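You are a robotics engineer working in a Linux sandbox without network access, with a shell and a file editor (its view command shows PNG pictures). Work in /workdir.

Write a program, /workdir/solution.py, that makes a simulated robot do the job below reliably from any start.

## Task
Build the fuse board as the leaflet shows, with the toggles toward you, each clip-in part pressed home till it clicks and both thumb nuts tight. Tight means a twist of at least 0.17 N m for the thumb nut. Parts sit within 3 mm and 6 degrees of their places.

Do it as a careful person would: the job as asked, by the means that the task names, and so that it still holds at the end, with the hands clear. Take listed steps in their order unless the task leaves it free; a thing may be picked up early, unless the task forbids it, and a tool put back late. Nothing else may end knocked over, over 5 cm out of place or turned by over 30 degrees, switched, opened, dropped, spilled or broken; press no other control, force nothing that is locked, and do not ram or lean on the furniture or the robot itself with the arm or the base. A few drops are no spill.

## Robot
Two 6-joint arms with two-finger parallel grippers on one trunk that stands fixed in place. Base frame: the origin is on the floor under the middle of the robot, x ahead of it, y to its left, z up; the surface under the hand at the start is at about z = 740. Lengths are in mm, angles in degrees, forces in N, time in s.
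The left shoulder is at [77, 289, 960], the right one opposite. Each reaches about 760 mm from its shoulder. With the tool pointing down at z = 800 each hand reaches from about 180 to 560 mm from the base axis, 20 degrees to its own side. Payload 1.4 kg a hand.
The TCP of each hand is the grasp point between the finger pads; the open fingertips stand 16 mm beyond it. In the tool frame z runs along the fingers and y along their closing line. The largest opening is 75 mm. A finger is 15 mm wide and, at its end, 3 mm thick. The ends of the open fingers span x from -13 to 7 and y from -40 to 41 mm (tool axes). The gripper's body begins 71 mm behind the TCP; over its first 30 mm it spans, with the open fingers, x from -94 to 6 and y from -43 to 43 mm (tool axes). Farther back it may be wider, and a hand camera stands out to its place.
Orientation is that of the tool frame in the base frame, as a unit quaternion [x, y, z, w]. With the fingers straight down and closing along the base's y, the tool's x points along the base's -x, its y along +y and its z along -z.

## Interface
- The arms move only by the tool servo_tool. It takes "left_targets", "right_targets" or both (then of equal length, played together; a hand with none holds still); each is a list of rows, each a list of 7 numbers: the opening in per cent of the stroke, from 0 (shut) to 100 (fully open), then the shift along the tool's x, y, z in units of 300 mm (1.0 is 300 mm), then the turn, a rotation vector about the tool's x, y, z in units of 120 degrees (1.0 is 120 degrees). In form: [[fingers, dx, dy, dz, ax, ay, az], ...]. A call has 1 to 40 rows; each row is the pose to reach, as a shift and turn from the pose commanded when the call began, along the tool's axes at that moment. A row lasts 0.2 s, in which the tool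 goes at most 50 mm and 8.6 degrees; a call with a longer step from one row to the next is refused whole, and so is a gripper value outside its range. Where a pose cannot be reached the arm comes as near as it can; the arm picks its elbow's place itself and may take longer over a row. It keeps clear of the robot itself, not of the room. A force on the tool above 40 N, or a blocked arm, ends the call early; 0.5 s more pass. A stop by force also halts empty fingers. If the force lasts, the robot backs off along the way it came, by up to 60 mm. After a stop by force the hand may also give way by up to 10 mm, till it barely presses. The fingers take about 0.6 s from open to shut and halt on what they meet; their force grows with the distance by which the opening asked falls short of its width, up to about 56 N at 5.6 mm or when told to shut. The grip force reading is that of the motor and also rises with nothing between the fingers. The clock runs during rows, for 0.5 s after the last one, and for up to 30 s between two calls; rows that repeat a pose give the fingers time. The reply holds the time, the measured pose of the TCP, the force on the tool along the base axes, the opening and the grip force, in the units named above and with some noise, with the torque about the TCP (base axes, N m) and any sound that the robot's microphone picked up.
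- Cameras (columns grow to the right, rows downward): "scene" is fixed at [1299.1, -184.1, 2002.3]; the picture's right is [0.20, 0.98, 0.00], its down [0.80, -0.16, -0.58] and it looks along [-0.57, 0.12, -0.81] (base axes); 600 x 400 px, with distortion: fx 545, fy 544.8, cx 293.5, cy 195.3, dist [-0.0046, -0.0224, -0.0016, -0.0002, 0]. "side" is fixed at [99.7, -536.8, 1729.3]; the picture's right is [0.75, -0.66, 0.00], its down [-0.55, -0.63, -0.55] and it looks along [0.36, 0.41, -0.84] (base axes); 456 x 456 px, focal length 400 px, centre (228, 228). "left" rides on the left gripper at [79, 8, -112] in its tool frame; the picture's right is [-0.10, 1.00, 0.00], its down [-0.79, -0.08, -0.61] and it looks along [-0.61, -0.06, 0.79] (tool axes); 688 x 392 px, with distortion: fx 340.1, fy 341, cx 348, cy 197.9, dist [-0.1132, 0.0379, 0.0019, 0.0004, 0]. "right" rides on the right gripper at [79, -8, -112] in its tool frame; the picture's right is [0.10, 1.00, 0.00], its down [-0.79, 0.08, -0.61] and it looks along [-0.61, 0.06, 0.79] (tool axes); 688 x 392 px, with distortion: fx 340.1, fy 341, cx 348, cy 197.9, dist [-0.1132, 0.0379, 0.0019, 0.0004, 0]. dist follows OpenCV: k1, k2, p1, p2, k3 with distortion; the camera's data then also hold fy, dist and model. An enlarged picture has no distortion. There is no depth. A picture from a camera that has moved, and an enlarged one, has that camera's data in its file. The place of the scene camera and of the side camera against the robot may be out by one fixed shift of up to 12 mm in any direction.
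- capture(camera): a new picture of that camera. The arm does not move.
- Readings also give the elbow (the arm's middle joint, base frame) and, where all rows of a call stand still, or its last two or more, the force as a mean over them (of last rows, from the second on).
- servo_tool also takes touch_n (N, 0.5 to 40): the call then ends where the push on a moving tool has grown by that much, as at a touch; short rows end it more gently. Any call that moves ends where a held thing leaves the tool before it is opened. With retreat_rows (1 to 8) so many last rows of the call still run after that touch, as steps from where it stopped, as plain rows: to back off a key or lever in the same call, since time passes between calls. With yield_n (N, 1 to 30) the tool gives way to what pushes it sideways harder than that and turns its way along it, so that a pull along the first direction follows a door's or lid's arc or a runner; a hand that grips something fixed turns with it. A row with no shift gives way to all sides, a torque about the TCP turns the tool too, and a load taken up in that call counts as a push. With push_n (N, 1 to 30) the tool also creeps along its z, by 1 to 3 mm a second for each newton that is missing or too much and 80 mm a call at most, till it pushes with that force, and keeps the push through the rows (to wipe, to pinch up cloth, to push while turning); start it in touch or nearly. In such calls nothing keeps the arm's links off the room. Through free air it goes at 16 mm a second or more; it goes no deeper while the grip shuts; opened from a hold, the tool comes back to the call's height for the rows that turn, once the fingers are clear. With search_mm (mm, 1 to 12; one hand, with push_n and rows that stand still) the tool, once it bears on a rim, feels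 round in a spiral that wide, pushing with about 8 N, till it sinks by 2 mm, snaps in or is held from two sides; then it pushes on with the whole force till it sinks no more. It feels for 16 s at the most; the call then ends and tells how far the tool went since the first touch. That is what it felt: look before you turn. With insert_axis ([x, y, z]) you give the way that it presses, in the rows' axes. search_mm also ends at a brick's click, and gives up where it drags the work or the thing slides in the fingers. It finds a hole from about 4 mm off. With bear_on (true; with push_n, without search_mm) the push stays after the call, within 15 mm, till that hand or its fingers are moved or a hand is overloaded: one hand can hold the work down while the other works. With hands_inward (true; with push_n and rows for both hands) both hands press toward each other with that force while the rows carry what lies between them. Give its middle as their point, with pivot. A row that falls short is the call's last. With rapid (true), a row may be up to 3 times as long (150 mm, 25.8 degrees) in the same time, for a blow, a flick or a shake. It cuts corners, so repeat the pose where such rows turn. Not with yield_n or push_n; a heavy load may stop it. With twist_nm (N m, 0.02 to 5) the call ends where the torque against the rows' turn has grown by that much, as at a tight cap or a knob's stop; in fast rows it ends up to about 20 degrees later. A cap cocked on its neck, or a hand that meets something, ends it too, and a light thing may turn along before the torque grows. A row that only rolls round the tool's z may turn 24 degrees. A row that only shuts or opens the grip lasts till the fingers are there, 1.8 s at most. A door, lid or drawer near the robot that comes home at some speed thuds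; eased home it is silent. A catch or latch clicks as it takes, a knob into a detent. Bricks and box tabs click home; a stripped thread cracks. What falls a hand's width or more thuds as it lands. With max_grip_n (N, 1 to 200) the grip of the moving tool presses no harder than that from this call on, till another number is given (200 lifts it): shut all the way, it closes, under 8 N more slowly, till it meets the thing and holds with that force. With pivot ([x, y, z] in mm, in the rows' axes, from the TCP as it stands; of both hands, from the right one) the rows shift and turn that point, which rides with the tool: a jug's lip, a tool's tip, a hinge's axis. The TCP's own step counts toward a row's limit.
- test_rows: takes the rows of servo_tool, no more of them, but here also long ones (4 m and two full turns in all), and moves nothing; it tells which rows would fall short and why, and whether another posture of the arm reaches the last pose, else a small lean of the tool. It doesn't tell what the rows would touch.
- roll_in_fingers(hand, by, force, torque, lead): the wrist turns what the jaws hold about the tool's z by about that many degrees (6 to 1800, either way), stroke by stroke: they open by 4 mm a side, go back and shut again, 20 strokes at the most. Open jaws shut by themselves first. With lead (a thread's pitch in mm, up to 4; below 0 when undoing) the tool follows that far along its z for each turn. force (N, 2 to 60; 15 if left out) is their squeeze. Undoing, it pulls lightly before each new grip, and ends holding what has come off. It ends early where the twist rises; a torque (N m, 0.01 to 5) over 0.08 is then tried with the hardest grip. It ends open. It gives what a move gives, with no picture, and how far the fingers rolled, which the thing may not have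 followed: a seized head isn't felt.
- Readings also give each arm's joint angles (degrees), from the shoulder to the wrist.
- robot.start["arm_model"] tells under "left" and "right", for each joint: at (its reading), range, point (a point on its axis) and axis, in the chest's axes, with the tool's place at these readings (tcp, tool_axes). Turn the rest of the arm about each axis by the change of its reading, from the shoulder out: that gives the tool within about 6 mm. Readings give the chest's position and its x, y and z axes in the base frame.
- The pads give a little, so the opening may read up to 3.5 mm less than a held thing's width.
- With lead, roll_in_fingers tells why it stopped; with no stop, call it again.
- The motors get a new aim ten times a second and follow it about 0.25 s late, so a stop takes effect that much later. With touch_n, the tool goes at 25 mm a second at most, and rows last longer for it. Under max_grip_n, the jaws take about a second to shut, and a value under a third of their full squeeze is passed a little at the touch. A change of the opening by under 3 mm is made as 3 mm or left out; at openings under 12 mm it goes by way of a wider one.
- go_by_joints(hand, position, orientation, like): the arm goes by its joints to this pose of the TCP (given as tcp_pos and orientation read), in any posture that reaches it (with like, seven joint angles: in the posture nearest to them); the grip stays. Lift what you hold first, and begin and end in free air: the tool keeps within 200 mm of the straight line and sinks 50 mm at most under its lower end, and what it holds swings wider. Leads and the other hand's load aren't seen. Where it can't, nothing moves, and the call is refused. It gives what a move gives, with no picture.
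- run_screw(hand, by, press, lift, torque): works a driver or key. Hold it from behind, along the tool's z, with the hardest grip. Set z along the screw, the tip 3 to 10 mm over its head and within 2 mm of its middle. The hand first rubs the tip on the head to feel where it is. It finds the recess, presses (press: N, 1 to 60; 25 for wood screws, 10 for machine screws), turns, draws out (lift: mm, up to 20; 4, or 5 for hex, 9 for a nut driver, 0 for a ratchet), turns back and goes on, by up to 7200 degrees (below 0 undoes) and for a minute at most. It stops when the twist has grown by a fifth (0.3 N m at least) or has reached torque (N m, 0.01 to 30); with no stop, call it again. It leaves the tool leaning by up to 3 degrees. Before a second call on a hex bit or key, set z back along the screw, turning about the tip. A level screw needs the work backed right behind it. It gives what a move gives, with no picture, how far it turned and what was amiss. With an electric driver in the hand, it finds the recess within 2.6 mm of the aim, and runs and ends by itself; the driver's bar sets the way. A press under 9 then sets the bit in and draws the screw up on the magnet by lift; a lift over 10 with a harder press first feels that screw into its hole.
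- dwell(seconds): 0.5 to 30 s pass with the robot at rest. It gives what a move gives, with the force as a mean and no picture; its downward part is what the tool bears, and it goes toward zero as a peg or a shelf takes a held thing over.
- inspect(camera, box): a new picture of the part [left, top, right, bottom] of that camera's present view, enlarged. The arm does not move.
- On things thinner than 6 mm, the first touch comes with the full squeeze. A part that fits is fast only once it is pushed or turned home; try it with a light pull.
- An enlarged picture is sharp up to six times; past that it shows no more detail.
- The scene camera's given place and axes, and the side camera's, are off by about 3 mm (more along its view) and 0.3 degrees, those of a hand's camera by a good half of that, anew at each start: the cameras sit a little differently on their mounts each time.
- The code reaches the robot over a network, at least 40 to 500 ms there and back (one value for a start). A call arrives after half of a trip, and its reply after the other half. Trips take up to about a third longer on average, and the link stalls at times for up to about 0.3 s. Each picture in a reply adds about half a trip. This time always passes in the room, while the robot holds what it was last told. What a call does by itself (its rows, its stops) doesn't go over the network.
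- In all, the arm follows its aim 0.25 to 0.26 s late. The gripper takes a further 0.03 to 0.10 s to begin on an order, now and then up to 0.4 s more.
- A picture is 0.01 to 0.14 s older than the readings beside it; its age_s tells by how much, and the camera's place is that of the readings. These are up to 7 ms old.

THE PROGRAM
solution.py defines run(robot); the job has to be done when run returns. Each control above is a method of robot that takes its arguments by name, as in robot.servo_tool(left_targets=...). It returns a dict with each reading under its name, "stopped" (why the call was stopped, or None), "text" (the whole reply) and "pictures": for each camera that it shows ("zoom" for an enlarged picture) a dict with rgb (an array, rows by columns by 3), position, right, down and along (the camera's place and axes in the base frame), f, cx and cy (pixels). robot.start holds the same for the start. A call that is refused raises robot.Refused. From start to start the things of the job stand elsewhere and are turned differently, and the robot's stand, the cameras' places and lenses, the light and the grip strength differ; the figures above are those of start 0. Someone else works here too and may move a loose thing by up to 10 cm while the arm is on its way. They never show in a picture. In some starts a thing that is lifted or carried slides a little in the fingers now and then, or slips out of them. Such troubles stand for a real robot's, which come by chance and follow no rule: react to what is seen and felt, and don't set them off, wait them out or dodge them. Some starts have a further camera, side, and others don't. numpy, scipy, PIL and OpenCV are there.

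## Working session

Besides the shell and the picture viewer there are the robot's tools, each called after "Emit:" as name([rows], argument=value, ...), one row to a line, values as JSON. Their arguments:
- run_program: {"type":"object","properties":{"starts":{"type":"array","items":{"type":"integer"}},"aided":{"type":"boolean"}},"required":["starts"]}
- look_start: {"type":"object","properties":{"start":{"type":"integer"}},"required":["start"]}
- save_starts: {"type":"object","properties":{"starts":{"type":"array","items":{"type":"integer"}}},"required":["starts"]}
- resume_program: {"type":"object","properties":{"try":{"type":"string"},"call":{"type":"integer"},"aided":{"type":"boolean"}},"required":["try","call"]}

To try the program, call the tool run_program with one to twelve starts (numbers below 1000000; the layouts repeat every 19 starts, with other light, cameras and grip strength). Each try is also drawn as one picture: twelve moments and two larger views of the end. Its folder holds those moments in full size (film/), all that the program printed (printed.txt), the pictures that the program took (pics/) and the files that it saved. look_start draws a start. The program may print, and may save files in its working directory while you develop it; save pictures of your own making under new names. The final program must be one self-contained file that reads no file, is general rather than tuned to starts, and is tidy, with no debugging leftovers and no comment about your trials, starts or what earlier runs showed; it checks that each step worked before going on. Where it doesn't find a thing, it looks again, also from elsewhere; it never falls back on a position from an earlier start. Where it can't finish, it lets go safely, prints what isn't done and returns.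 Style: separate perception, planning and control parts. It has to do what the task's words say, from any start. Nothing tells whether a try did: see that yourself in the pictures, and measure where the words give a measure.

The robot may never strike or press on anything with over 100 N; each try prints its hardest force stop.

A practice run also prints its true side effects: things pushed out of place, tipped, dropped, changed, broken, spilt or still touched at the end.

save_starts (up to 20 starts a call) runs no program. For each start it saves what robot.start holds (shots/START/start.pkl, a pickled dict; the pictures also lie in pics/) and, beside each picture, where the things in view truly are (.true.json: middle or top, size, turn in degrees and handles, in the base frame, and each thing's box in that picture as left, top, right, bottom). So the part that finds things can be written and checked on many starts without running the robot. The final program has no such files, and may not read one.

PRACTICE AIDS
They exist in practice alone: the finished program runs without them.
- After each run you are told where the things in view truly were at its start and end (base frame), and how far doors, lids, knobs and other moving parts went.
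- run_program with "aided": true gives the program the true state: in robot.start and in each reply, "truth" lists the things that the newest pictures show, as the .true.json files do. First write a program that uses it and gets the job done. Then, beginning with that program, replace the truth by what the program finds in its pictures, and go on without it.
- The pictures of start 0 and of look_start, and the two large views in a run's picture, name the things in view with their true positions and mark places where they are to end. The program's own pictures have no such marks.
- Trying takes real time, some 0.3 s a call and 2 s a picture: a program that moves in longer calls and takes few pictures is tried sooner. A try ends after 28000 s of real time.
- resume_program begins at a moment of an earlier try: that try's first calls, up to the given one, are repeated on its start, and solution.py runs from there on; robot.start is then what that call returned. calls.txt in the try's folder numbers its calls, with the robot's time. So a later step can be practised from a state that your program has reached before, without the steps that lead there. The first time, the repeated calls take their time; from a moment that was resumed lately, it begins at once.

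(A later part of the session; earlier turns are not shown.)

```bash
cd /workdir; cat src/75_eyes.py src/80_job.py src/90_hands.py
```

```text
# ======================================================================================
# Control: the cameras
# ======================================================================================

TABLE_SPOTS = np.array([(x, y, TABLE) for x in np.linspace(240, 700, 20) for y in np.linspace(-480, 480, 41)])


def cube_round(point, radius):
    return point + radius * np.vstack([np.eye(3), -np.eye(3)])


class Cameras:
    """Takes pictures and gives each its true pose, its colour balance and what of the robot hides its sight."""

    def __init__(self, robot, arms):
        self.robot, self.arms = robot, {arm.name: arm for arm in arms}
        self.wide = {name: View(picture) for name, picture in robot.start['pictures'].items()}
        self.fixed = [name for name in self.wide if name not in self.arms]
        self.corrections = {name: np.eye(4) for name in self.fixed}
        self.balances = {name: wood_balance(view.colours(TABLE_SPOTS)) for name, view in self.wide.items()}

    def take(self, name, points=None, closest=4):
        """A picture, enlarged round some points if they are given."""
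        wide, arm = self.wide[name], self.arms.get(name)
        if arm:
            wide.frame = arm.camera
        box = None if points is None else wide.box_round(points, closest)
        if box is None or box[2] - box[0] > .85 * wide.size[0]:
            view = View(self.robot.capture(camera=name)['pictures'][name])
        else:
            view = View(self.robot.inspect(camera=name, box=box)['pictures']['zoom'])
        view.camera, view.balance = name, self.balances[name]
        if arm:
            arm.sighted(view)
        else:
            view.frame = self.corrections[name] @ view.frame
        view.blockers += [thing for other in self.arms.values() if other is not arm for thing in other.body()]
        return view

    def rebalance(self, views, known):
        """Set each camera's colour balance by the table top in its pictures."""
        for name in {view.camera for view in views}:
            own = [view for view in views if view.camera == name]
            colours = np.vstack([view.colours(TABLE_SPOTS[Swatch(view, known).at(TABLE_SPOTS) != UNSEEN]) for view in own])
            self.balances[name][:] = wood_balance(colours)
            for view in own:
                view.slopes.clear()


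# ======================================================================================
# The scene: what is known about the things on the table, and how it is kept true
# ======================================================================================

# Bearing from the shoulder, distance from it, height, yaw and lean of a hand that looks over its half of the table.
LOOKOUTS = ((25, 250, 1040, 0, 8), (-5, 260, 1080, 0, 14), (-35, 280, 1080, 0, 14),
            (-10, 330, 960, 70, -10), (10, 330, 960, -70, -10), (-20, 400, 1030, 30, 14))
GOOD_FIT = .38


@dataclass(eq=False)
class Part:
    kind: Kind
    frame: np.ndarray
    seated: bool = False

    @property
    def middle(self):
        return apply(self.frame, self.kind.shape.middle)

    @property
    def corners(self):
        return apply(self.frame, self.kind.hull.corners)


class Scene:
    def __init__(self, robot):
        self.calibration = Calibration(pose(rot_z(-90), (480, 0, TABLE)))
        self.arms = [Arm(robot, name, self.calibration) for name in SIDES]
        self.cameras = Cameras(robot, self.arms)
        self.leaflet = self.board @ shift(0, 170, 0)
        self.parts = []

    @property
    def board(self):
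        return self.calibration.board

    @property
    def area(self):
        """The part of the bench round the board where things can lie."""
        return self.board[:2, 3:] + [[-300, 400], [-600, 600]]

    def other(self, arm):
        return self.arms[arm is self.arms[0]]

    def placed(self, without):
        for arm in self.arms:
            if arm.held:
                arm.held.frame = arm.tool @ inverse(arm.hold)
        return [part for part in self.parts if part is not without]

    def obstacles(self, without=None):
        return ([(BOARD_HULL, self.board), (LEAFLET.hull, self.leaflet), (TRUNK, np.eye(4))]
                + [(part.kind.hull, part.frame) for part in self.placed(without)])

    def scenery(self, without=None):
        return [(BOARD, self.board), (LEAFLET.shape, self.leaflet)] + [(part.kind.shape, part.frame) for part in self.placed(without)]

    def travel(self, arm, posture, opening=None):
        load = arm.held and apply(inverse(arm.hold), arm.held.kind.skin)
        obstacles = self.obstacles(arm.held) + self.other(arm).body()
        arm.follow(plan_route(arm, arm.joints, posture, max(arm.width, opening or 0), obstacles, load), opening=opening)

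    def park(self, arm):
        if np.abs(arm.joints - arm.home).max() > 8:
            self.travel(arm, arm.home)

    def sight_board(self, arm, view, doubt):
        """Fit the board in a hand's picture and let that improve the calibration."""
        fit = fit_pose([view], BOARD, self.board, doubt * np.array([9, 9, 9, 2.5, 2.5, 2.5]), pivot=view.frame)
        fit = fit_pose([view], BOARD, fit.frame, (3, 3, 3, 1, 1, 1), pivot=fit.frame, count=600)
        if fit.score > .4 and fit.points > 150:
            self.calibration.add(arm.side, arm.motors, arm.slack, view.frame, fit)
            return True
        return False

    def calibrate(self):
        for arm in self.arms:
            arm.anchor()
            self.park(arm)
        fit = find_board(self.cameras.take('scene', cube_round(np.array([480, 0, TABLE]), 330)))
        self.calibration.restart(pose(rot_z(heading(fit.frame[:3, 0])), (*fit.frame[:2, 3], TABLE)))
        self.leaflet = self.board @ shift(0, 170, 0)
        for arm in self.arms:
            eyes, seen = [], 0
            while seen < 6 and len(eyes) < 10:
                target = self.board[:3, 3] + 20 * Z
                self.travel(arm, plan_viewpoint(arm, target, max(220, 340 - 30 * seen), self.obstacles(), eyes))
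                view = self.cameras.take(arm.name)
                eyes.append(view.frame[:3, 3])
                seen += self.sight_board(arm, view, max(.25, 1 / (1 + seen)))
            self.park(arm)
        for name in self.cameras.fixed:
            view = self.cameras.take(name, apply(self.board, BOARD.corners))
            fit = fit_pose([view], BOARD, self.board, (8, 8, 8, .3, .3, .3), pivot=view.frame)
            if fit.score > GOOD_FIT:
                self.cameras.corrections[name] = self.board @ inverse(fit.frame)

    def overview(self):
        """Pictures of the whole table from the fixed cameras and from both hands."""
        views = []
        for name in self.cameras.fixed:
            for x, y in itertools.product((-115, 175), (-400, 0, 400)):
                tile = self.board[:3, 3] + (x, y, 0) + list(itertools.product((-170, 170), (-230, 230), (0, 70)))
                views.append(self.cameras.take(name, tile, 6))
        for arm in self.arms:
            for bearing, distance, height, yaw, lean in LOOKOUTS:
                place = (60, 300 * arm.side, height) + rot_z(bearing * arm.side) @ X * distance
                posture = arm.model.solve(pose(pointing_down((bearing + yaw) * arm.side, lean), place))
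                if arm.model.margins(posture).min() > 1:
                    self.travel(arm, posture)
                    views.append(self.cameras.take(arm.name))
            self.park(arm)
        return views

    def take_stock(self):
        views = self.overview()
        known = [(BOARD_HULL, self.board), (TRUNK, np.eye(4))]
        self.cameras.rebalance(views, known)
        survey = Survey(views, known)
        self.leaflet = find_leaflet(survey.best_views(LEAFLET.shape, self.board @ shift(0, 225, 0), 5), self.board)
        survey.accept(LEAFLET, self.leaflet)
        self.parts = [Part(kind, frame) for kind, frame, _ in survey.find_all([kind for kind, _ in ASSEMBLY], self.area)]

    def search(self, part):
        """Find a part anew near its last place."""
        spot, eyes = np.r_[part.middle[:2], TABLE + 15], []
        arm = self.arms[int(spot[1] < 0)]
        self.parts.remove(part)
        views = []
        for _ in range(3):
            self.travel(arm, plan_viewpoint(arm, spot, 270, self.obstacles(), eyes))
            views.append(self.cameras.take(arm.name))
            eyes.append(views[-1].frame[:3, 3])
        views += [self.cameras.take(name, cube_round(spot, 170), 6) for name in self.cameras.fixed]
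        score, frame = Survey(views, self.obstacles()).find(part.kind, spot[:2, None] + [-150, 150])
        if score < LEAST_MATCH:
            raise Trouble(f'the {part.kind.name} is not to be found')
        part.frame = frame
        self.parts.append(part)

    def match(self, view, part, frame, spread, pivot=None):
        """Fit a part to a picture. Returns how well edges and colour agree, and the pose."""
        others = self.scenery(part)
        fit = fit_pose([view], part.kind.shape, frame, spread, others, pivot)
        enough = min(1, fit.points / 40)
        return fit.score * enough * min(1, .4 + key_share(view, part.kind, fit.frame, others)), fit.frame

    def relocate(self, part, view):
        """Bring a loose part's pose up to date from a close picture. Returns whether it is still about where it was."""
        kind, middle = part.kind, shift(part.middle)
        guesses = [part.frame]
        if not kind.round:
            guesses += [middle @ pose(rot_z(180)) @ inverse(middle) @ part.frame, part.frame @ pose(rot_z(180))]
        guesses = [guess for index, guess in enumerate(guesses) if all(distance_between(kind, guess, other) > 1 for other in guesses[:index])]
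        for doubt in (4, 12):
            spread = (doubt, doubt, 1.5, .4, .4, .01 if kind.round else 2 + doubt)
            matches = [self.match(view, part, guess, spread) for guess in guesses]
            score, frame = max(matches, key=lambda match: match[0] + .03 * (match is matches[0]))
            if score > GOOD_FIT:
                stayed = distance_between(kind, frame, part.frame) < 9
                part.frame = frame
                return stayed
        raise Lost(part, 'is not where it was')

    def refit_held(self, arm, view):
        """Measure how a part sits in the fingers."""
        part = arm.held
        for doubt in (1, 3):
            spread = np.array([2.5, 1, 2.5, 1.2, 4, 1.2]) * (doubt, 1, doubt, 1, doubt, 1)
            score, frame = self.match(view, part, arm.tool @ inverse(arm.hold), spread, arm.tool @ shift(0, 0, 8))
            if score > .3:
                arm.hold = inverse(frame) @ arm.tool
                return
        raise Trouble(f'the {part.kind.name} does not sit in the fingers as it should')

    def board_in(self, view):
        """The board's pose as one picture of a hand shows it, with the parts that are on it."""
        seated = [part for part in self.parts if part.seated]
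        loose = [(part.kind.shape, part.frame) for part in self.placed(None) if not part.seated]
        fit = fit_pose([view], BOARD, self.board, (1.2, 1.2, 1.2, .25, .25, .25), loose + [(part.kind.shape, part.frame) for part in seated],
                       view.frame, 700)
        return fit.frame if fit.score > .3 else self.board

    def watch(self, arm, target):
        """Bring the other hand to where it sees a point under this hand from another side."""
        watcher = self.other(arm)
        self.travel(watcher, plan_viewpoint(watcher, target, 260, self.obstacles(arm.held) + arm.body(), [arm.camera[:3, 3]]))

    def measure_held(self, arm):
        """From both hands' pictures: the board's pose as this arm sees it, and where on it the held part is."""
        part = arm.held
        self.placed(None)
        views = [self.cameras.take(arm.name), self.cameras.take(self.other(arm).name, cube_round(part.middle, 95))]
        boards = [self.board_in(view) for view in views]
        views[1].frame = boards[0] @ inverse(boards[1]) @ views[1].frame
        others = [(shape, boards[0] @ inverse(self.board) @ frame) for shape, frame in self.scenery(part)]
        fit = fit_pose(views, part.kind.shape, part.frame, (2, 2, 2, 1.5, 3, 1.5), others, arm.tool @ shift(0, 0, 8))
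        arm.hold = inverse(fit.frame) @ arm.tool
        return boards[0], fit, views, others


# ======================================================================================
# Control: taking, passing, setting down and seating parts
# ======================================================================================

class Handler:
    def __init__(self, scene):
        self.scene, self.cameras = scene, scene.cameras

    def look_at_held(self, arm):
        if abs(arm.width - arm.held_width) > 4.5:
            part, arm.held = arm.held, None
            raise Lost(part, 'has slipped from the fingers')
        self.scene.refit_held(arm, self.cameras.take(arm.name, apply(arm.tool @ inverse(arm.hold), arm.held.kind.hull.corners), 2.5))

    def reach(self, arm, hover, goal, tolerance):
        """Go straight from a pose in the clear to a goal, again from there if the hand lands too far off."""
        run_up = hover[:3, 3] - goal[:3, 3]
        for _ in range(4):
            arm.settle(hover, 12 * unit(run_up), tolerance / 2)
            arm.move(goal, 40)
            miss = untwist(inverse(goal) @ arm.tool)
            if norm(miss[:3]) < tolerance:
                return
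            arm.move(hover, free=False)
        raise Trouble(f'the {arm.name} hand does not get where it should')

    def close_on(self, arm, part, hold, width):
        arm.grip(0, part.kind.squeeze)
        if abs(arm.width + 1 - width) > 4:
            raise Trouble(f'the fingers did not close on the {part.kind.name} as they should')
        arm.held, arm.hold, arm.held_width = part, hold, arm.width

    def let_go(self, arm):
        """Open the fingers and draw them back. Returns the part."""
        part, opening = arm.held, min(STROKE, arm.width + 1 + 2 * FINGER_GAP)
        part.frame, arm.held = arm.tool @ inverse(arm.hold), None
        arm.grip(opening)
        obstacles = self.scene.obstacles() + self.scene.other(arm).body()
        arm.move(plan_approach(arm, arm.tool, opening, obstacles), 50, free=False)
        return part

    def lift(self, arm):
        load = apply(inverse(arm.hold), arm.held.kind.skin)
        arm.move(plan_approach(arm, arm.tool, arm.width, self.scene.obstacles(arm.held), Z[None], load), 50, free=False)

    def take(self, part, move):
        scene, arm = self.scene, move.arm
        hold, opening = move.grip.tools, min(STROKE, move.grip.widths + 2 * FINGER_GAP)
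        part.frame = move.start
        scene.park(scene.other(arm))
        hover = plan_approach(arm, part.frame @ hold, opening, scene.obstacles())
        scene.travel(arm, arm.posture(hover), opening)
        if not scene.relocate(part, self.cameras.take(arm.name)):
            raise Trouble(f'the {part.kind.name} lies otherwise than was thought')
        part.frame = min(part.frame @ part.kind.twins, key=lambda frame: norm(untwist(inverse(move.start) @ frame)))
        goal = part.frame @ hold
        self.reach(arm, shift(hover[:3, 3] - (move.start @ hold)[:3, 3]) @ goal, goal, 2)
        self.close_on(arm, part, hold, move.grip.widths)
        self.lift(arm)
        self.look_at_held(arm)

    def hover_over(self, arm, frame):
        """Carry the held part to a place straight above a pose. Returns the height."""
        load = apply(inverse(arm.hold), arm.held.kind.skin)
        hover = plan_approach(arm, frame @ arm.hold, arm.width, self.scene.obstacles(arm.held), Z[None], load)
        self.scene.travel(arm, arm.posture(hover))
        self.look_at_held(arm)
        return hover[2, 3] - (frame @ arm.hold)[2, 3]

    def set_down(self, arm, frame):
        height = self.hover_over(arm, frame)
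        arm.settle(shift(height * Z) @ frame @ arm.hold, 12 * Z, 1.5)
        arm.move(shift(8 * Z) @ frame @ arm.hold, 50)
        arm.move(shift(-2 * Z) @ frame @ arm.hold, SLOW, free=False)
        part = self.let_go(arm)
        part.frame = frame
        self.scene.relocate(part, self.cameras.take(arm.name))

    def hand_over(self, giver, frame, grip):
        scene, taker, part = self.scene, self.scene.other(giver), giver.held
        scene.travel(giver, giver.posture(frame @ giver.hold))
        self.look_at_held(giver)
        opening, back = min(STROKE, grip.widths + 2 * FINGER_GAP), shift(0, 0, -45)
        scene.travel(taker, taker.posture(giver.tool @ inverse(giver.hold) @ grip.tools @ back), opening)
        frame = giver.tool @ inverse(giver.hold)
        score, seen = scene.match(self.cameras.take(taker.name), part, frame, (3, 3, 3, 1.5, 1.5, 1.5))
        goal = (seen if score > .3 else frame) @ grip.tools
        self.reach(taker, goal @ back, goal, 2)
        self.close_on(taker, part, grip.tools, grip.widths)
        giver.held = None
        giver.grip(min(STROKE, giver.width + 1 + 2 * FINGER_GAP))
        giver.move(giver.tool @ back, 50, free=False)
        scene.park(giver)
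        self.look_at_held(taker)

    def seat(self, arm, seat):
        """Seat the held part; the seat is given in the board's frame."""
        scene, part = self.scene, arm.held
        scene.park(scene.other(arm))
        beside = [(other.kind.hull, other.frame) for other in scene.parts if other.seated]
        snug = gaps(apply(scene.board @ shift(-1.5 * X) @ seat, part.kind.skin), beside, 1).min() < 0 and part.kind.shape.radius < 80
        aside = shift(4 * snug * X)
        height = self.hover_over(arm, scene.board @ aside @ seat)
        board = scene.board_in(self.cameras.take(arm.name))

        def tool(offset):
            return board @ shift(offset) @ seat @ arm.hold

        arm.settle(tool((4 * snug, 0, height)), 12 * Z)
        arm.move(tool((4 * snug, 0, 16)), 40)
        board = scene.board_in(self.cameras.take(arm.name))
        arm.move(tool((-.5 * snug, 0, 13)), SLOW, free=not snug)
        arm.move(tool((-.5 * snug, 0, -2)), SLOW, free=False)
        self.press(arm, board @ seat)
        self.let_go(arm)
        part.frame, part.seated = scene.board @ seat, True

    def press(self, arm, frame):
        rest = arm.aim
        for force in (4, 8, 12, 16, 20, 25, 30):
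            said = arm.send(np.linspace(arm.aim, rest + arm.lean(-force * Z, apply(frame, arm.held.kind.shape.middle)), 4)[[1, 2, 3, 3, 3]])
            if 'click' in said:
                break
        arm.send(np.linspace(arm.aim, rest, 5)[1:])
```

```bash
cd /workdir; cat dev/hooks.py dev/exp8.py dev/exp9.py dev/resume.py dev/build.sh dev/m.py dev/plan.py dev/par.sh; cat dev/blob.py | cut -c1-200
```

```text
# ---------------- development hooks ----------------
import pickle,time,sys,traceback,re
np.set_printoptions(precision=1,suppress=True,linewidth=220)
_DBG=open('dbg.txt','w',buffering=1)
def dbg(*a): print(*a,file=_DBG)
LOG=[];STATE={'n':0,'calls':0,'truth':{}}
def dump(view):
    return dict(png=cv2.imencode('.png',view.raw)[1],f=view.f,centre=view.centre,valid=cv2.imencode('.png',view.valid)[1],frame=view.frame,balance=view.balance.copy(),size=view.size,margin=view.margin,
                blockers=[([(s.paint,s.corners) for s in sh.solids],fr) for sh,fr in view.blockers],name=view.camera)
def overlay(view,things,tag,others=()):
    im=np.clip(view.raw[...,::-1]*view.balance[::-1]*115,0,255).astype('u1')
    for (shape,frame),col in zip(things,[(0,0,255),(0,255,0),(255,0,255)]*9):
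        try: o=Outline(view,shape,frame,others)
        except Exception: continue
        for p in o.pixels: cv2.circle(im,tuple(np.round(p*16).astype(int)),10,col,-1,cv2.LINE_AA,4)
    STATE['n']+=1;cv2.putText(im,tag,(4,im.shape[0]-6),0,.5,(0,255,255),1);cv2.imwrite('v%03d.jpg'%STATE['n'],im);return 'v%03d'%STATE['n']
def wrap(cls,name,after=None,before=None):
    old=getattr(cls,name) if not isinstance(cls,dict) else cls[name]
    def new(*a,**k):
        pre=before(*a,**k) if before else None
        r=old(*a,**k)
        if after: after(r,pre,*a,**k)
        return r
    if isinstance(cls,dict): cls[name]=new
    else: setattr(cls,name,new)
def save(): pickle.dump(LOG,open('log.pkl','wb'))
class Counting:
    def __init__(s,robot): s.robot=robot;s.start=robot.start;s.Refused=robot.Refused
    def __getattr__(s,n):
        f=getattr(s.robot,n)
        def g(**k):
            STATE['calls']+=1;r=f(**k)
            extra=[l for l in r.get('text','').split('\n') if not re.match(r'(time_s|left_|right_|chest|left joints allow|right joints allow)',l) and l.strip()]
            if n not in('capture','inspect') and extra: dbg('      said[%d]'%STATE['calls'],' | '.join(extra)[:300])
            for t in r.get('truth') or []:
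                if isinstance(t,dict): STATE['truth'][t['name'],round(t['centre'][0]/20),round(t['centre'][1]/20)]=t
            return r
        return g
KN={k.name:k for k,_ in ASSEMBLY}
def checkpoint(scene):
    st=dict(cal=(scene.calibration.first_board,scene.calibration.values,scene.calibration.sightings),leaflet=scene.leaflet,corr=scene.cameras.corrections,bal=scene.cameras.balances,
            wide={n:dump(v) for n,v in scene.cameras.wide.items()},parts=[(p.kind.name,{k:v for k,v in vars(p).items() if k!='kind'}) for p in scene.parts],
            arms=[({k:v for k,v in vars(a).items() if k not in('robot','calibration','friction','held','reply')},vars(a.friction),a.held and scene.parts.index(a.held)) for a in scene.arms])
    pickle.dump(st,open('ck%d.pkl'%STATE['calls'],'wb'));dbg('CHECKPOINT',STATE['calls'],'t',scene.arms[0].reply['time_s'])
def undump(d):
    v=View.__new__(View);v.raw=cv2.imdecode(d['png'],1);v.valid=cv2.imdecode(d['valid'],0);v.slopes={}
    for k in ('f','centre','frame','balance','size','margin'): setattr(v,k,d[k])
    v.camera=v.name=d['name'];v.blockers=[(Shape([Solid(p,*np.split(c,2)) for p,c in sh]),fr) for sh,fr in d['blockers']];return v
def restore(robot,blob,calls):
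    import base64,zlib
    st=pickle.loads(zlib.decompress(base64.b85decode(blob)));scene=Scene.__new__(Scene);C=scene.calibration=Calibration(st['cal'][0]);C.values,C.sightings=st['cal'][1:];C.models,C.board=C.unpack(C.values)
    scene.leaflet=st['leaflet'];scene.parts=[Part(KN[n],**d) for n,d in st['parts']];scene.arms=[]
    for d,fr,h in st['arms']:
        a=Arm.__new__(Arm);a.push=np.zeros(6);vars(a).update(d);a.robot=robot;a.calibration=C;a.friction=Friction();vars(a.friction).update(fr);a.held=None if h is None else scene.parts[h];a.reply={'time_s':0};scene.arms.append(a)
    c=scene.cameras=Cameras.__new__(Cameras);c.robot=robot;c.arms={a.name:a for a in scene.arms};c.wide={n:undump(d) for n,d in st['wide'].items()};c.fixed=[n for n in c.wide if n not in c.arms];c.corrections=st['corr'];c.balances=st['bal']
    STATE['calls']=calls;return scene
def r2(a): return np.round(a,2).tolist()
VERB=1
def _fol(r,pre,self,path,speed=FAST,*a,**k):
    if VERB>1: dbg('      follow',self.name[0],speed,'miss',r2(self.joints-path[-1]),self.tool[:3,3]-self.model.tool(path[-1])[:3,3])
wrap(Arm,'follow',_fol)
wrap(Arm,'settle',lambda r,pre,self,tool,*a,**k: dbg('    settle',(STATE['calls']-pre)//2,untwist(inverse(tool)@self.tool)),lambda *a,**k:STATE['calls'])
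wrap(Arm,'grip',lambda r,pre,self,*a,**k: dbg('    grip',self.name,a,self.width,self.reply[self.name+'_gripper_force']))
wrap(Handler,'reach',lambda r,pre,self,arm,hover,goal,*a: dbg('    reach',untwist(inverse(goal)@arm.tool),'q',arm.joints.round()))
def _m(r,pre,self,view,part,frame,spread,pivot=None):
    P=pivot if pivot is not None else shift(part.middle)
    dbg('    match',part.kind.name,'%.2f key %.2f'%(r[0],key_share(view,part.kind,r[1],self.scenery(part))),untwist(inverse(P)@r[1]@inverse(frame)@P),overlay(view,[(part.kind.shape,r[1])],part.kind.name,self.scenery(part)))
wrap(Scene,'match',_m)
wrap(Scene,'board_in',lambda r,pre,self,view: dbg('    board',untwist(inverse(self.board)@r),overlay(view,[(BOARD,r)],'board',self.scenery()[1:])))
wrap(Scene,'overview',lambda r,pre,self: STATE.__setitem__('views',r))
def _ts(r,pre,self,*a,**k):
    pickle.dump([('survey',dump(v)) for v in STATE['views']]+[('board',self.board,self.calibration.values)],open('survey%d.pkl'%STATE['calls'],'wb'))
    dbg('stock',[(p.kind.name[:2]+p.kind.name.split()[-1][:2],*p.middle[:2].round().astype(int).tolist()) for p in self.parts if not p.seated])
wrap(Scene,'take_stock',_ts)
FR=open('fric.txt','w',buffering=1)
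def _fl(self,path,speed=FAST,opening=None,free=True,push=None): return self.aims_along(path,speed)[1]*free
wrap(Arm,'follow',lambda r,pre,self,path,speed=FAST,*a,**k: pre.any() and print(self.side,speed,int(self.held is not None and self.held.kind is HOOD),*r2(self.joints),*pre,*r2(self.aim-self.motors),*r2(self.joints-path[-1]),file=FR),_fl)
VERB=2
def press(self,arm,frame):
    rest=arm.aim;off=lambda:untwist(inverse(frame)@arm.tool@inverse(arm.hold))
    dbg('    landed',off(),arm.reply[arm.name+'_ft_force'])
    for force in (4,8,12,16,20,25,30):
        said=arm.send(np.linspace(arm.aim,rest+arm.lean(-force*Z,apply(frame,arm.held.kind.shape.middle)),4)[[1,2,3,3,3]])
        dbg('    press',force,off(),arm.reply[arm.name+'_ft_force'],arm.width)
        if 'click' in said: break
    arm.send(np.linspace(arm.aim,rest,5)[1:]);dbg('    eased',off(),arm.reply[arm.name+'_ft_force'])
Handler.press=press
def install(scene,H,kind,seat):
    part=None
    for it in range(6):
        holder=[a for a in scene.arms if a.held];ms=[]
        for p in [part] if part else [p for p in scene.parts if p.kind is kind and not p.seated]:
            obs=scene.obstacles(p)
            if holder: a=holder[0];tk=[Options(a,Grips(a.hold[None],np.array([a.width+1]),np.zeros(1)),p.frame[None],np.zeros((1,1)))]
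            else: tk=[Options.at(a,kind,grips_of(kind),p.frame,obs) for a in scene.arms]
            m=plan_move(kind,tk,scene.arms,scene.board@seat,scene.area,obs)
            if m: ms.append((m.cost,m,p))
        if not ms: dbg('NO PLAN',kind.name);return
        c,m,part=min(ms,key=lambda m:m[0]);dbg('MOVE',kind.name,m.arm.name,m.action,'%.1f'%c,'grip',m.grip.tools[:3,3],m.grip.tools[:3,2],m.grip.tools[:3,0],m.grip.widths,'goal',m.goal[:3,3])
        if not holder:
            try: H.take(part,m)
            except Trouble as e:
                if 'otherwise' in str(e): dbg(e);continue
                raise
        if m.action=='seat':
            H.seat(m.arm,inverse(scene.board)@m.goal);v=scene.cameras.take(m.arm.name);B=scene.board_in(v)
            sc,F=scene.match(v,part,B@inverse(scene.board)@part.frame,(2,2,2,2,2,2));dbg('  SEATED?',untwist(inverse(seat)@inverse(B)@F));return
        if m.action=='set down': H.set_down(m.arm,m.goal)
        else: H.hand_over(m.arm,m.goal,m.second_grip)
def run(robot):
    robot=Counting(robot)
    if 'BLOB' in globals(): scene=restore(robot,BLOB,CALLS)
    else:
        global VERB
        VERB=1;scene=Scene(robot);scene.calibrate();scene.take_stock();VERB=2
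    H=Handler(scene)
    for i,(kind,seat) in enumerate(ASSEMBLY):
        if i not in STEPS: continue
        checkpoint(scene);dbg('STEP',i,kind.name)
        for tr in range(4):
            try: install(scene,H,kind,seat);break
            except Lost as e:
                dbg('LOST',e,e.part.middle)
                for a in scene.arms:
                    if not a.aim_known: a.anchor()
                    if not a.held and a.width<5: a.grip(40)
                scene.search(e.part);dbg('FOUND',e.part.middle,e.part.frame[2,:3]);checkpoint(scene)
    checkpoint(scene)
STEPS=range(0,9)
def meas(scene,arm,seat,tag=''):
    B,fit,views,others=scene.measure_held(arm)
    e=untwist(inverse(B@seat)@fit.frame)
    dbg('    MEAS',tag,'%.2f'%fit.score,e,'hold',arm.hold[:3,3],arm.hold[:3,2]*57,[overlay(v,[(arm.held.kind.shape,fit.frame),(BOARD,B)],tag) for v in views]);return B,e
Scene.board_in=Scene.board_in.__closure__[[c.cell_contents.__class__.__name__=='function' and c.cell_contents.__name__=='board_in' for c in Scene.board_in.__closure__].index(True)].cell_contents
def reach(self,arm,hover,goal,tolerance):
    arm.settle(hover,12*unit(hover[:3,3]-goal[:3,3]),1.5,2)
    arm.move(goal,40)
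    for _ in range(3):
        miss=untwist(inverse(goal)@arm.tool);dbg('    reach',miss,arm.joints.round())
        if norm(miss[:3])<tolerance: return
        arm.move(goal,SLOW)
Handler.reach=reach
def seat_exp(self,arm,seat):
    scene,part=self.scene,arm.held;kind=part.kind
    scene.park(scene.other(arm))
    bar=kind in(BLUE_BAR,GREEN_BAR);rail=not bar and kind is not GROMMET
    aside=shift(4*rail*X)
    height=self.hover_over(arm,scene.board@aside@seat)
    scene.watch(arm,apply(scene.board@seat,(0,0,20)));h0=arm.hold
    B,e=meas(scene,arm,seat,'hover')
    if kind is GROMMET: arm.hold=h0
    dbg('    B',untwist(inverse(scene.board)@B));S=B@seat;hold=arm.hold;A=B@shift(seat[:3,3])
    F=lambda t:dbg('   ',t,untwist(inverse(A)@arm.tool@inverse(hold)@inverse(S)@A),arm.reply[arm.name+'_ft_force'],arm.width)
    def go(off,force=(0,0,0),R=np.eye(4),speed=SLOW): return arm.move(A@shift(off)@R@inverse(A)@S@hold,speed,free=False,push=arm.lean(A[:3,:3]@force,A[:3,3]))
    if bar:
        c=np.array([40,7,0]);R=shift(c)@pose(rot_x(-10)@rot_y(2))@shift(-c)
        arm.settle(A@shift(-2.5,-2.5,14)@R@inverse(A)@S@hold,12*Z,1,3);F('hover')
        go((-2.5,-2.5,0),R=R);F('land');go((0,0,0),(3,3,-3),R);F('corner');go((0,0,0),(2,2,-3));F('level')
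    elif rail:
        arm.settle(A@shift(4,0,height)@inverse(A)@S@hold,12*Z,1,3);F('hover')
        go((4,0,9),speed=40);F('beside');meas(scene,arm,seat,'beside')
        go((0,0,9));F('slid');go((0,0,0),(0,0,-2));F('land');meas(scene,arm,seat,'landed')
    else:
        u=unit(np.r_[(A[:3,:3].T@arm.tool[:3,0])[:2],0]);c=10*u;R=shift(c)@pose(rotation(14*np.cross(Z,u)))@shift(-c)
        arm.settle(A@shift(-2.5*u+14*Z)@R@inverse(A)@S@hold,12*Z,1.2,3);F('hover')
        go(-2.5*u,R=R);F('land');go((0,0,0),3*u-3*Z,R);F('corner');go((0,0,0),2*u-3*Z);F('level')
    m=arm.motors
    for force in (5,10,15,20,25,30):
        said=arm.press(m,-force*Z,A[:3,3]);F((force,r2(arm.aim-arm.motors),round(norm(tool_pose(arm.side,arm.aim)[:3,3]-tool_pose(arm.side,arm.motors)[:3,3]))))
        if 'heard' in said: break
    arm.relax();F(('eased',arm.joints.round()));meas(scene,arm,seat,'eased')
    self.let_go(arm);part.frame,part.seated=scene.board@seat,True
Handler.seat=seat_exp
def install(scene,H,kind,seat):
    part=None
    for it in range(6):
        holder=[a for a in scene.arms if a.held];ms=[]
        for p in [part] if part else [holder[0].held] if holder else [p for p in scene.parts if p.kind is kind and not p.seated]:
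            obs=scene.obstacles(p)
            if holder: a=holder[0];tk=[Options(a,Grips(a.hold[None],np.array([a.width+1]),np.zeros(1)),p.frame[None],np.zeros((1,1)))]
            else: tk=[Options.at(a,kind,grips_of(kind),p.frame,obs) for a in scene.arms]
            m=plan_move(kind,tk,scene.arms,scene.board@seat,scene.area,obs)
            if m: ms.append((m.cost,m,p))
        if not ms: dbg('NO PLAN',kind.name);return
        c,m,part=min(ms,key=lambda m:m[0]);dbg('MOVE',kind.name,m.arm.name,m.action,'%.1f'%c,'grip',m.grip.tools[:3,3],m.grip.tools[:3,2],m.grip.tools[:3,0],m.grip.widths,'goal',m.goal[:3,3])
        if not holder:
            try: H.take(part,m)
            except Lost: raise
            except Trouble as e:
                if 'otherwise' in str(e): dbg(e);continue
                raise
        if m.action=='seat':
            checkpoint(scene);H.seat(m.arm,inverse(scene.board)@m.goal);v=scene.cameras.take(m.arm.name);B=scene.board_in(v)
            sc,F=scene.match(v,part,B@inverse(scene.board)@part.frame,(2,2,2,2,2,2));dbg('  SEATED?',untwist(inverse(seat)@inverse(B)@F));return
        if m.action=='set down': H.set_down(m.arm,m.goal)
        else: H.hand_over(m.arm,m.goal,m.second_grip)
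import sys,pickle,zlib,base64,numpy as np,cv2
# resume.py runs/NNN/ckN.pkl [python lines] -> dev/blob.py
st=pickle.load(open(sys.argv[1],'rb'))
for d in st['wide'].values(): d['png']=cv2.imencode('.png',np.zeros((4,4,3),'u1'))[1]
n=int(sys.argv[1].split('ck')[-1][:-4])
open('/workdir/dev/blob.py','w').write('BLOB=%r\nCALLS=%d\n'%(base64.b85encode(zlib.compress(pickle.dumps(st))),n)+'\n'.join(sys.argv[2:])+'\n')
#!/bin/bash
# build.sh [extra files]: solution.py = src/*.py + extras
cd /workdir; cat src/*.py "$@" > solution.py; python3 -m py_compile solution.py && wc -l solution.py
import cv2,numpy as np,sys,glob
# m.py RUN cols idx... -> /tmp/m.jpg
d=glob.glob('/workdir/runs/%03d_*'%int(sys.argv[1]) if sys.argv[1].isdigit() else '/workdir/runs/'+sys.argv[1])[0];c=int(sys.argv[2]);ims=[]
w=min(740,1500//c);h=w*430//740
for a in sys.argv[3:]:
    im=cv2.imread(d+('/v%03d.jpg'%int(a) if a.isdigit() else '/'+a));k=min(w/im.shape[1],h/im.shape[0]);im=cv2.resize(im,None,fx=k,fy=k,interpolation=cv2.INTER_AREA)
    b=np.zeros((h,w,3),'u1');b[:im.shape[0],:im.shape[1]]=im[:h,:w];cv2.putText(b,a,(3,12),0,.45,(0,255,255),1);ims.append(b)
while len(ims)%c: ims.append(ims[0]*0)
cv2.imwrite('/tmp/m.jpg',np.vstack([np.hstack(ims[i:i+c]) for i in range(0,len(ims),c)]))
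exec(open('/workdir/dev/tools.py').read())
KN={k.name:k for k in KINDS+[LEAFLET]}
class FA:
    def __init__(s,name,model): s.name=name;s.side=SIDES[name];s.model=model;s.home=solve_joints(s.side,pose(pointing_down(20*s.side),(290,400*s.side,985)));s.joints=s.home;s.opening=75
def world(s):
    L=pickle.load(open(f'dev/data/{s}.pkl','rb'));_,B,vals=L[-1];C=Calibration(B);models,_=C.unpack(vals)
    F=[(KN[n],T) for n,T in pickle.load(open(f'dev/data/found{s}.pkl','rb'))]
    return [FA(n,models[SIDES[n]]) for n in SIDES],B,F[0][1],[Part(k,T) for k,T in F[1:]]
if __name__=='__main__':
  for s in map(int,sys.argv[1:]):
    arms,B,LF,parts=world(s);area=B[:2,3:]+[[-300,400],[-600,600]];t0=time.time();txt=[]
    obs=lambda w:[(BOARD_HULL,B),(LEAFLET.hull,LF),(TRUNK,np.eye(4))]+[(p.kind.hull,p.frame) for p in parts if p is not w]
    for kind,seat in ASSEMBLY:
        seat=B@seat;line=kind.name[:2]+kind.name.split()[-1][:2]+':';cands=[p for p in parts if p.kind is kind and not p.seated]
        if not cands: txt.append(line+'absent');continue
        held=None
        for it in range(4):
            ms=[]
            for p in cands:
                tk=[held] if held else [Options.at(a,kind,grips_of(kind),p.frame,obs(p)) for a in arms]
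                m=plan_move(kind,tk,arms,seat,area,obs(p))
                if m: ms.append((m.cost,m,p))
            if not ms: line+='FAIL(%d,%d)'%tuple(cands[0].middle[:2])+('nogrip' if not any(len(t.frames) for t in tk) else '');p=cands[0];break
            c,m,p=min(ms,key=lambda m:m[0]);cands=[p];line+='%s%s%.0f'%(m.arm.name[0].upper(),m.action.split()[-1][0],c);p.frame=m.goal;held=None
            if m.action=='seat': break
            if m.action=='hand over':
                g=m.second_grip;held=Options(arms[m.arm is arms[0]],Grips(g.tools[None],np.array([g.widths]),np.array([g.costs])),m.goal[None],np.array([[g.costs]]))
        p.frame=seat;p.seated=True;txt.append(line)
    print(s,' '.join(txt),'%.0fs'%(time.time()-t0),flush=True)
#!/bin/bash
export OMP_NUM_THREADS=1 OPENBLAS_NUM_THREADS=1
(python3 $1 1 0 3 4 7 8 > /tmp/l1.txt 2>&1 & python3 $1 9 10 14 15 17 > /tmp/l2.txt 2>&1; wait); cat /tmp/l1.txt /tmp/l2.txt
BLOB=b'c%1Eg2|Sfg+rNFuzO~RoDM<+-OPL$lO30cb>k%jGL9#EEJ?kM<l0?dueTg}iWNoulvM1R>DJkNA4yot&wBUJv@AJO@_h~-d<IG&w+}Abpy|4MseP(!(MNt?N%_n#4_Fz&IBTH=XYHLR;TW5X)6B`VQ-^$U_!NLfGF>=NR(;8q<CN|dg4j4xh2W%uZn0#Im8%$
CALLS=224
VERB=1;STEPS=range(2,9)
```

```bash
cd /workdir; cat runs/024_start0/dbg.txt | cut -c1-260; ls runs/024_start0 runs/024_start0/film; tail -5 runs/024_start0/calls.txt | cut -c1-200
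```

```text
CHECKPOINT 224 t 0
STEP 2 grommet
MOVE grommet left seat 2.7 grip [ 4.4  0.  24.9] [-0.4  0.  -0.9] [ 0.9  0.  -0.4] 28 goal [553.3  60.6 756.8]
    match grommet 0.54 key 0.98 [-0.5  0.  -0.9  0.1 -0.   0. ] v001
    settle 2 [-0.2 -1.1  0.8 -0.1  0.1  0.1]
    reach [-0.3 -0.2 -1.1  0.   0.2 -0.1] [ 48.  38. 106.  21. 106.  45.]
    grip left (0, 200) 26.7 55.7
    match grommet 0.38 key 0.98 [-2.1 -0.4  2.9  0.2 -0.1  0. ] v002
CHECKPOINT 236 t 457.1
    match grommet 0.48 key 0.97 [ 0.   0.1  0.   0.1 -0.1  0.2] v003
    MEAS hover 0.50 [ 2.  -6.8 45.6 -1.3  0.9  0.3] hold [ 3.7 -0.2 24.2] [-21.5   1.  -52.8] ['v004', 'v005']
    B [ 0.6 -1.1 -0.1  0.   0.1 -0.3]
    settle 2 [-1.1 -0.4 -0.  -0.2 -0.2 -0. ]
    hover [ 1.8  2.6 17.1 12.4 -6.8  0.1] [0.4, -0.1, 1.4] 26.7
    land [ 1.3  1.4  6.4 12.4 -6.9  0. ] [-1.4, 0.6, 4.9] 26.7
    corner [ 1.1  0.5  4.9 12.3 -6.9 -0.1] [2.6, -1.1, 11.9] 26.7
    level [ 0.4 -1.5  2.8  0.  -0.1 -0.2] [-4.1, 3.0, 4.9] 26.7
    (5, [0.16, 3.11, 2.61, 2.64, 0.25, 0.0], 55) [ 1.  -0.2  2.9  0.2 -0.2 -0.2] [3.3, -1.4, 9.1] 26.7
    (10, [0.19, 4.92, 3.6, 4.4, 0.47, 0.01], 83) [ 0.6 -1.   1.6 -0.  -0.1 -0.2] [4.2, -2.0, 15.1] 26.7
    (15, [0.12, 6.69, 4.27, 5.99, 0.53, 0.11], 107) [-0.9 -4.5 -1.7 -0.6  0.2 -0.2] [3.1, -2.2, 19.0] 26.7
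    (20, [0.13, 8.49, 5.26, 7.83, 0.6, 0.15], 134) [-1.3 -5.3 -3.1 -0.8  0.3 -0.2] [3.9, -1.8, 22.3] 26.7
      said[254] stops so far: 1 | stopped in row 4 (left hand): the arm was blocked; the commanded pose is now the measured one
runs/024_start0:
calls.txt
ck224.pkl
ck236.pkl
dbg.txt
film
film.png
fric.txt
pics
printed.txt
solution.py
v001.jpg
v002.jpg
v003.jpg
v004.jpg
v005.jpg

runs/024_start0/film:
00_421s.png
01_421s.png
02_445s.png
03_445s.png
04_445s.png
05_445s.png
06_470s.png
07_470s.png
08_470s.png
09_470s.png
10_492s.png
11_492s.png
250 486.5 s servo_tool
251 487.8 s servo_tool
252 489.2 s servo_tool
253 490.6 s servo_tool
254 492.4 s servo_tool
```

View /workdir/start0/pics/000_scene.png

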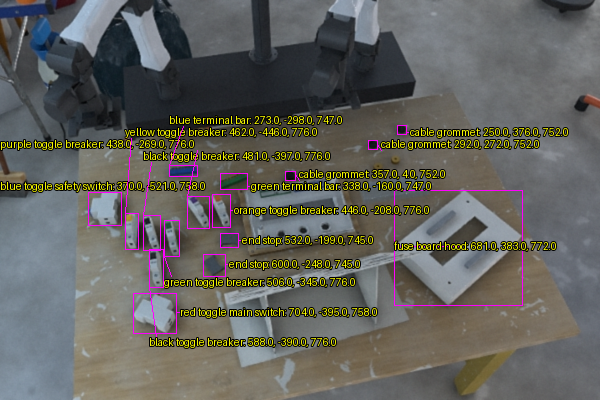

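```bash
cd /workdir; python3 dev/m.py 24 2 1 2 3 4 5 film/11_492s.png; cat runs/024_start0/printed.txt | tail -20 | cut -c1-250
```

```text
Traceback (most recent call last):
  File "solution.py", line 2049, in run
    try: install(scene,H,kind,seat);break
         ~~~~~~~^^^^^^^^^^^^^^^^^^^
  File "solution.py", line 2121, in install
    checkpoint(scene);H.seat(m.arm,inverse(scene.board)@m.goal);v=scene.cameras.take(m.arm.name);B=scene.board_in(v)
                      ~~~~~~^^^^^^^^^^^^^^^^^^^^^^^^^^^^^^^^^^^
  File "solution.py", line 2097, in seat_exp
    said=arm.press(m,-force*Z,A[:3,3]);F((force,r2(arm.aim-arm.motors),round(norm(tool_pose(arm.side,arm.aim)[:3,3]-tool_pose(arm.side,arm.motors)[:3,3]))))
  File "solution.py", line 1543, in press
    return self.send(np.linspace(self.aim, aim, 4)[[1, 2, 3, 3]])
           ~~~~~~~~~^^^^^^^^^^^^^^^^^^^^^^^^^^^^^^^^^^^^^^^^^^^^^
  File "solution.py", line 1468, in send
    raise Trouble(self.reply['stopped'])
<run_path>.Trouble: stopped in row 4 (left hand): the arm was blocked; the commanded pose is now the measured one
```

View /tmp/m.jpg

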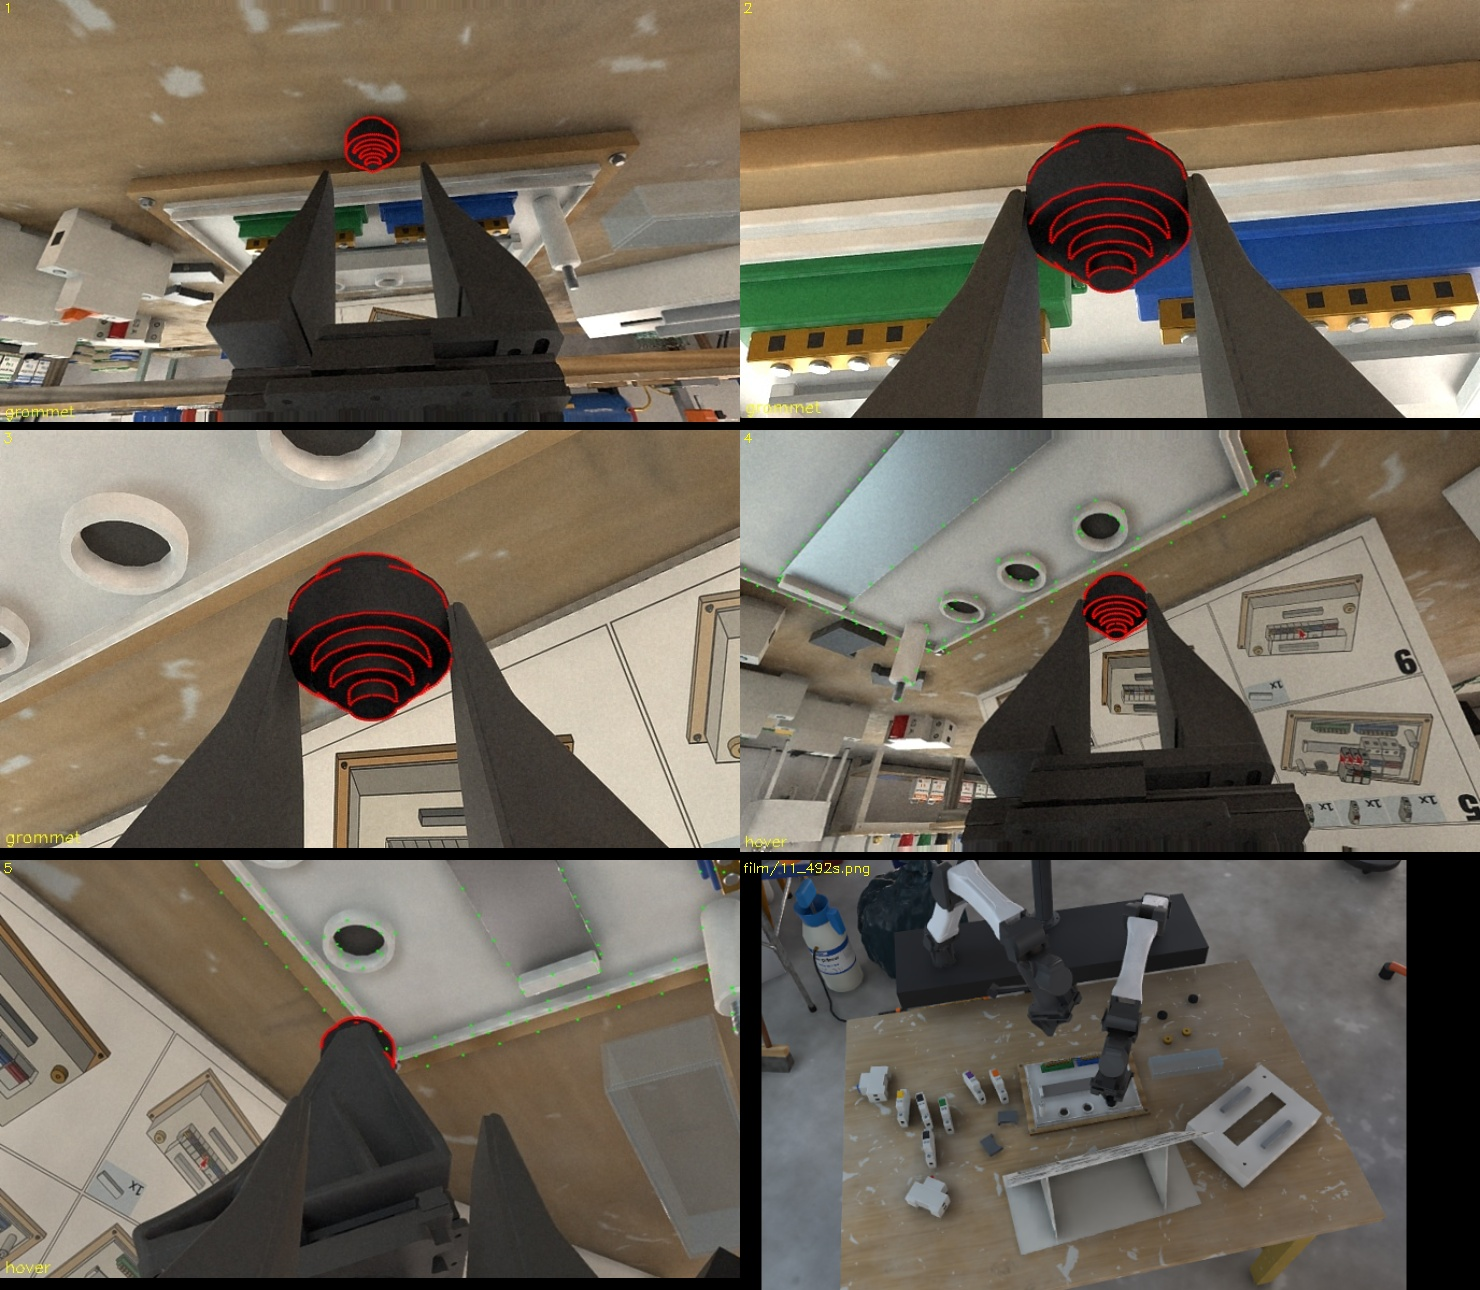

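```bash
cd /workdir; grep -l blocked runs/*/dbg.txt runs/*/printed.txt; for f in $(grep -l blocked runs/*/dbg.txt); do echo $f; grep -B7 blocked $f | cut -c1-220; done; grep -h -B8 "heard" runs/02[0-3]*/dbg.txt | cut -c1-200 | tail -40
```

```text
runs/022_start0/dbg.txt
runs/024_start0/dbg.txt
runs/022_start0/printed.txt
runs/024_start0/printed.txt
runs/022_start0/dbg.txt
    land [-1.2 -2.8  5.2 -0.4  0.4  0.2] [0.5, -0.2, 9.6] 26.9
    MEAS landed 0.62 [ 3.3  2.1  5.4  0.2 -2.8 -0.1] hold [ 3.6 -0.2 24.1] [-23.8   0.1 -51.8] ['v024', 'v025']
    7 [-0.6 -3.2  4.2 -0.5  0.4  0. ] [-7.7, 4.2, 10.6] 26.9
    12 [-0.8 -3.6  2.8 -0.7  0.3 -0.2] [0.8, -0.9, 18.3] 26.9
    17 [-1.6 -6.  -0.1 -1.1  0.5 -0.2] [-0.3, -0.2, 22.5] 26.9
    22 [-1.2 -4.6  0.1 -1.1  0.5 -0.3] [-4.9, 2.0, 26.5] 26.9
    27 [-3.2 -7.7 -4.2 -1.5  0.6  0.2] [2.1, -1.1, 25.1] 26.9
      said[257] stops so far: 1 | stopped in row 5 (left hand): the arm was blocked; the commanded pose is now the measured one
runs/024_start0/dbg.txt
    land [ 1.3  1.4  6.4 12.4 -6.9  0. ] [-1.4, 0.6, 4.9] 26.7
    corner [ 1.1  0.5  4.9 12.3 -6.9 -0.1] [2.6, -1.1, 11.9] 26.7
    level [ 0.4 -1.5  2.8  0.  -0.1 -0.2] [-4.1, 3.0, 4.9] 26.7
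    (5, [0.16, 3.11, 2.61, 2.64, 0.25, 0.0], 55) [ 1.  -0.2  2.9  0.2 -0.2 -0.2] [3.3, -1.4, 9.1] 26.7
    (10, [0.19, 4.92, 3.6, 4.4, 0.47, 0.01], 83) [ 0.6 -1.   1.6 -0.  -0.1 -0.2] [4.2, -2.0, 15.1] 26.7
    (15, [0.12, 6.69, 4.27, 5.99, 0.53, 0.11], 107) [-0.9 -4.5 -1.7 -0.6  0.2 -0.2] [3.1, -2.2, 19.0] 26.7
    (20, [0.13, 8.49, 5.26, 7.83, 0.6, 0.15], 134) [-1.3 -5.3 -3.1 -0.8  0.3 -0.2] [3.9, -1.8, 22.3] 26.7
      said[254] stops so far: 1 | stopped in row 4 (left hand): the arm was blocked; the commanded pose is now the measured one
    board [ 1.7  0.5 -0.3  0.2 -0.2 -0.1] v009
    board [-0.8 -0.2 -0.5 -0.2 -0.1  0. ] v010
    MEAS corner 0.55 [  0.8  -0.6   6.2 -10.3   1.8   0.2] hold [-1.4  0.2 25.3] [  0.5   2.1 -57. ] ['v011', 'v012']
level [1.7 0.6 2.2 0.  0.1 0. ] [2.0, -2.3, 4.2] 305.6
    board [ 0.7  0.6 -0.3  0.  -0.  -0. ] v013
    board [-0.9 -0.1 -0.6 -0.1 -0.1  0. ] v014
    MEAS level 0.54 [ 1.  -1.1  1.8 -1.8 -0.2  0.2] hold [-1.5  0.1 25.1] [  0.3   3.5 -56.9] ['v015', 'v016']
8 [ 1.  -1.   1.  -0.2  0.1 -0. ] [3.4, -2.5, 7.8] 307.8
      said[170] heard: snap
--
    match blue terminal bar 0.42 key 0.91 [-3.3 -0.3  2.9 -1.  -3.6 -0.4] v001
    MEAS hover 0.59 [-3.1  1.  34.4  0.5 -0.2  0.6] hold [-1.6  0.3 25.5] [  0.2   0.3 -57. ] ['v002', 'v003']
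    settle 2 [-0.2  0.8  0.2  0.1  0.1  0.1]
    hover [ -2.3  -1.4  16.2 -10.1   2.1  -0.3] [0.0, 0.8, 0.9] 13.1
    land [ -2.9  -2.6   5.6 -10.    2.   -0.2] [2.1, 0.1, 6.3] 13.1
    corner [ 3.6  1.4  5.2 -9.8  1.4 -0.4] [-8.6, 8.0, 4.3] 13.1
    level [ 2.4  1.   1.3  0.1 -0.4 -0.3] [3.6, -2.4, 3.7] 13.1
    7 [ 1.3 -0.4  0.5  0.3 -0.6 -0.2] [4.9, -3.0, 5.0] 13.1
      said[165] heard: snap
--
    land [ -2.1  -2.4   5.3 -10.    2.   -0.2] [-1.2, -0.7, 2.9] 13.1
    corner [ 2.1  2.8  4.5 -9.1  1.3 -0.3] [-10.2, 0.6, 5.0] 13.1
    level [ 2.5  2.9  0.7  0.2 -0.4 -0.3] [2.8, 4.9, 3.1] 13.1
    7 [-0.8  0.1 -0.3  0.2  0.1 -0. ] [4.8, 3.3, 4.8] 13.1
    12 [-1.1 -0.9 -0.5 -0.1  0.2  0.3] [3.5, 2.0, 8.7] 13.1
    17 [-1.4 -0.7 -0.3 -0.1  0.3  0.3] [-0.2, -1.8, 7.9] 13.1
    22 [-1.6 -0.8 -1.1 -0.1  0.3  0.3] [-0.3, -3.0, 11.4] 13.1
    27 [-1.1 -0.8 -2.2 -0.1  0.3  0.2] [-1.1, -0.7, 17.6] 13.1
      said[218] heard: snap
```

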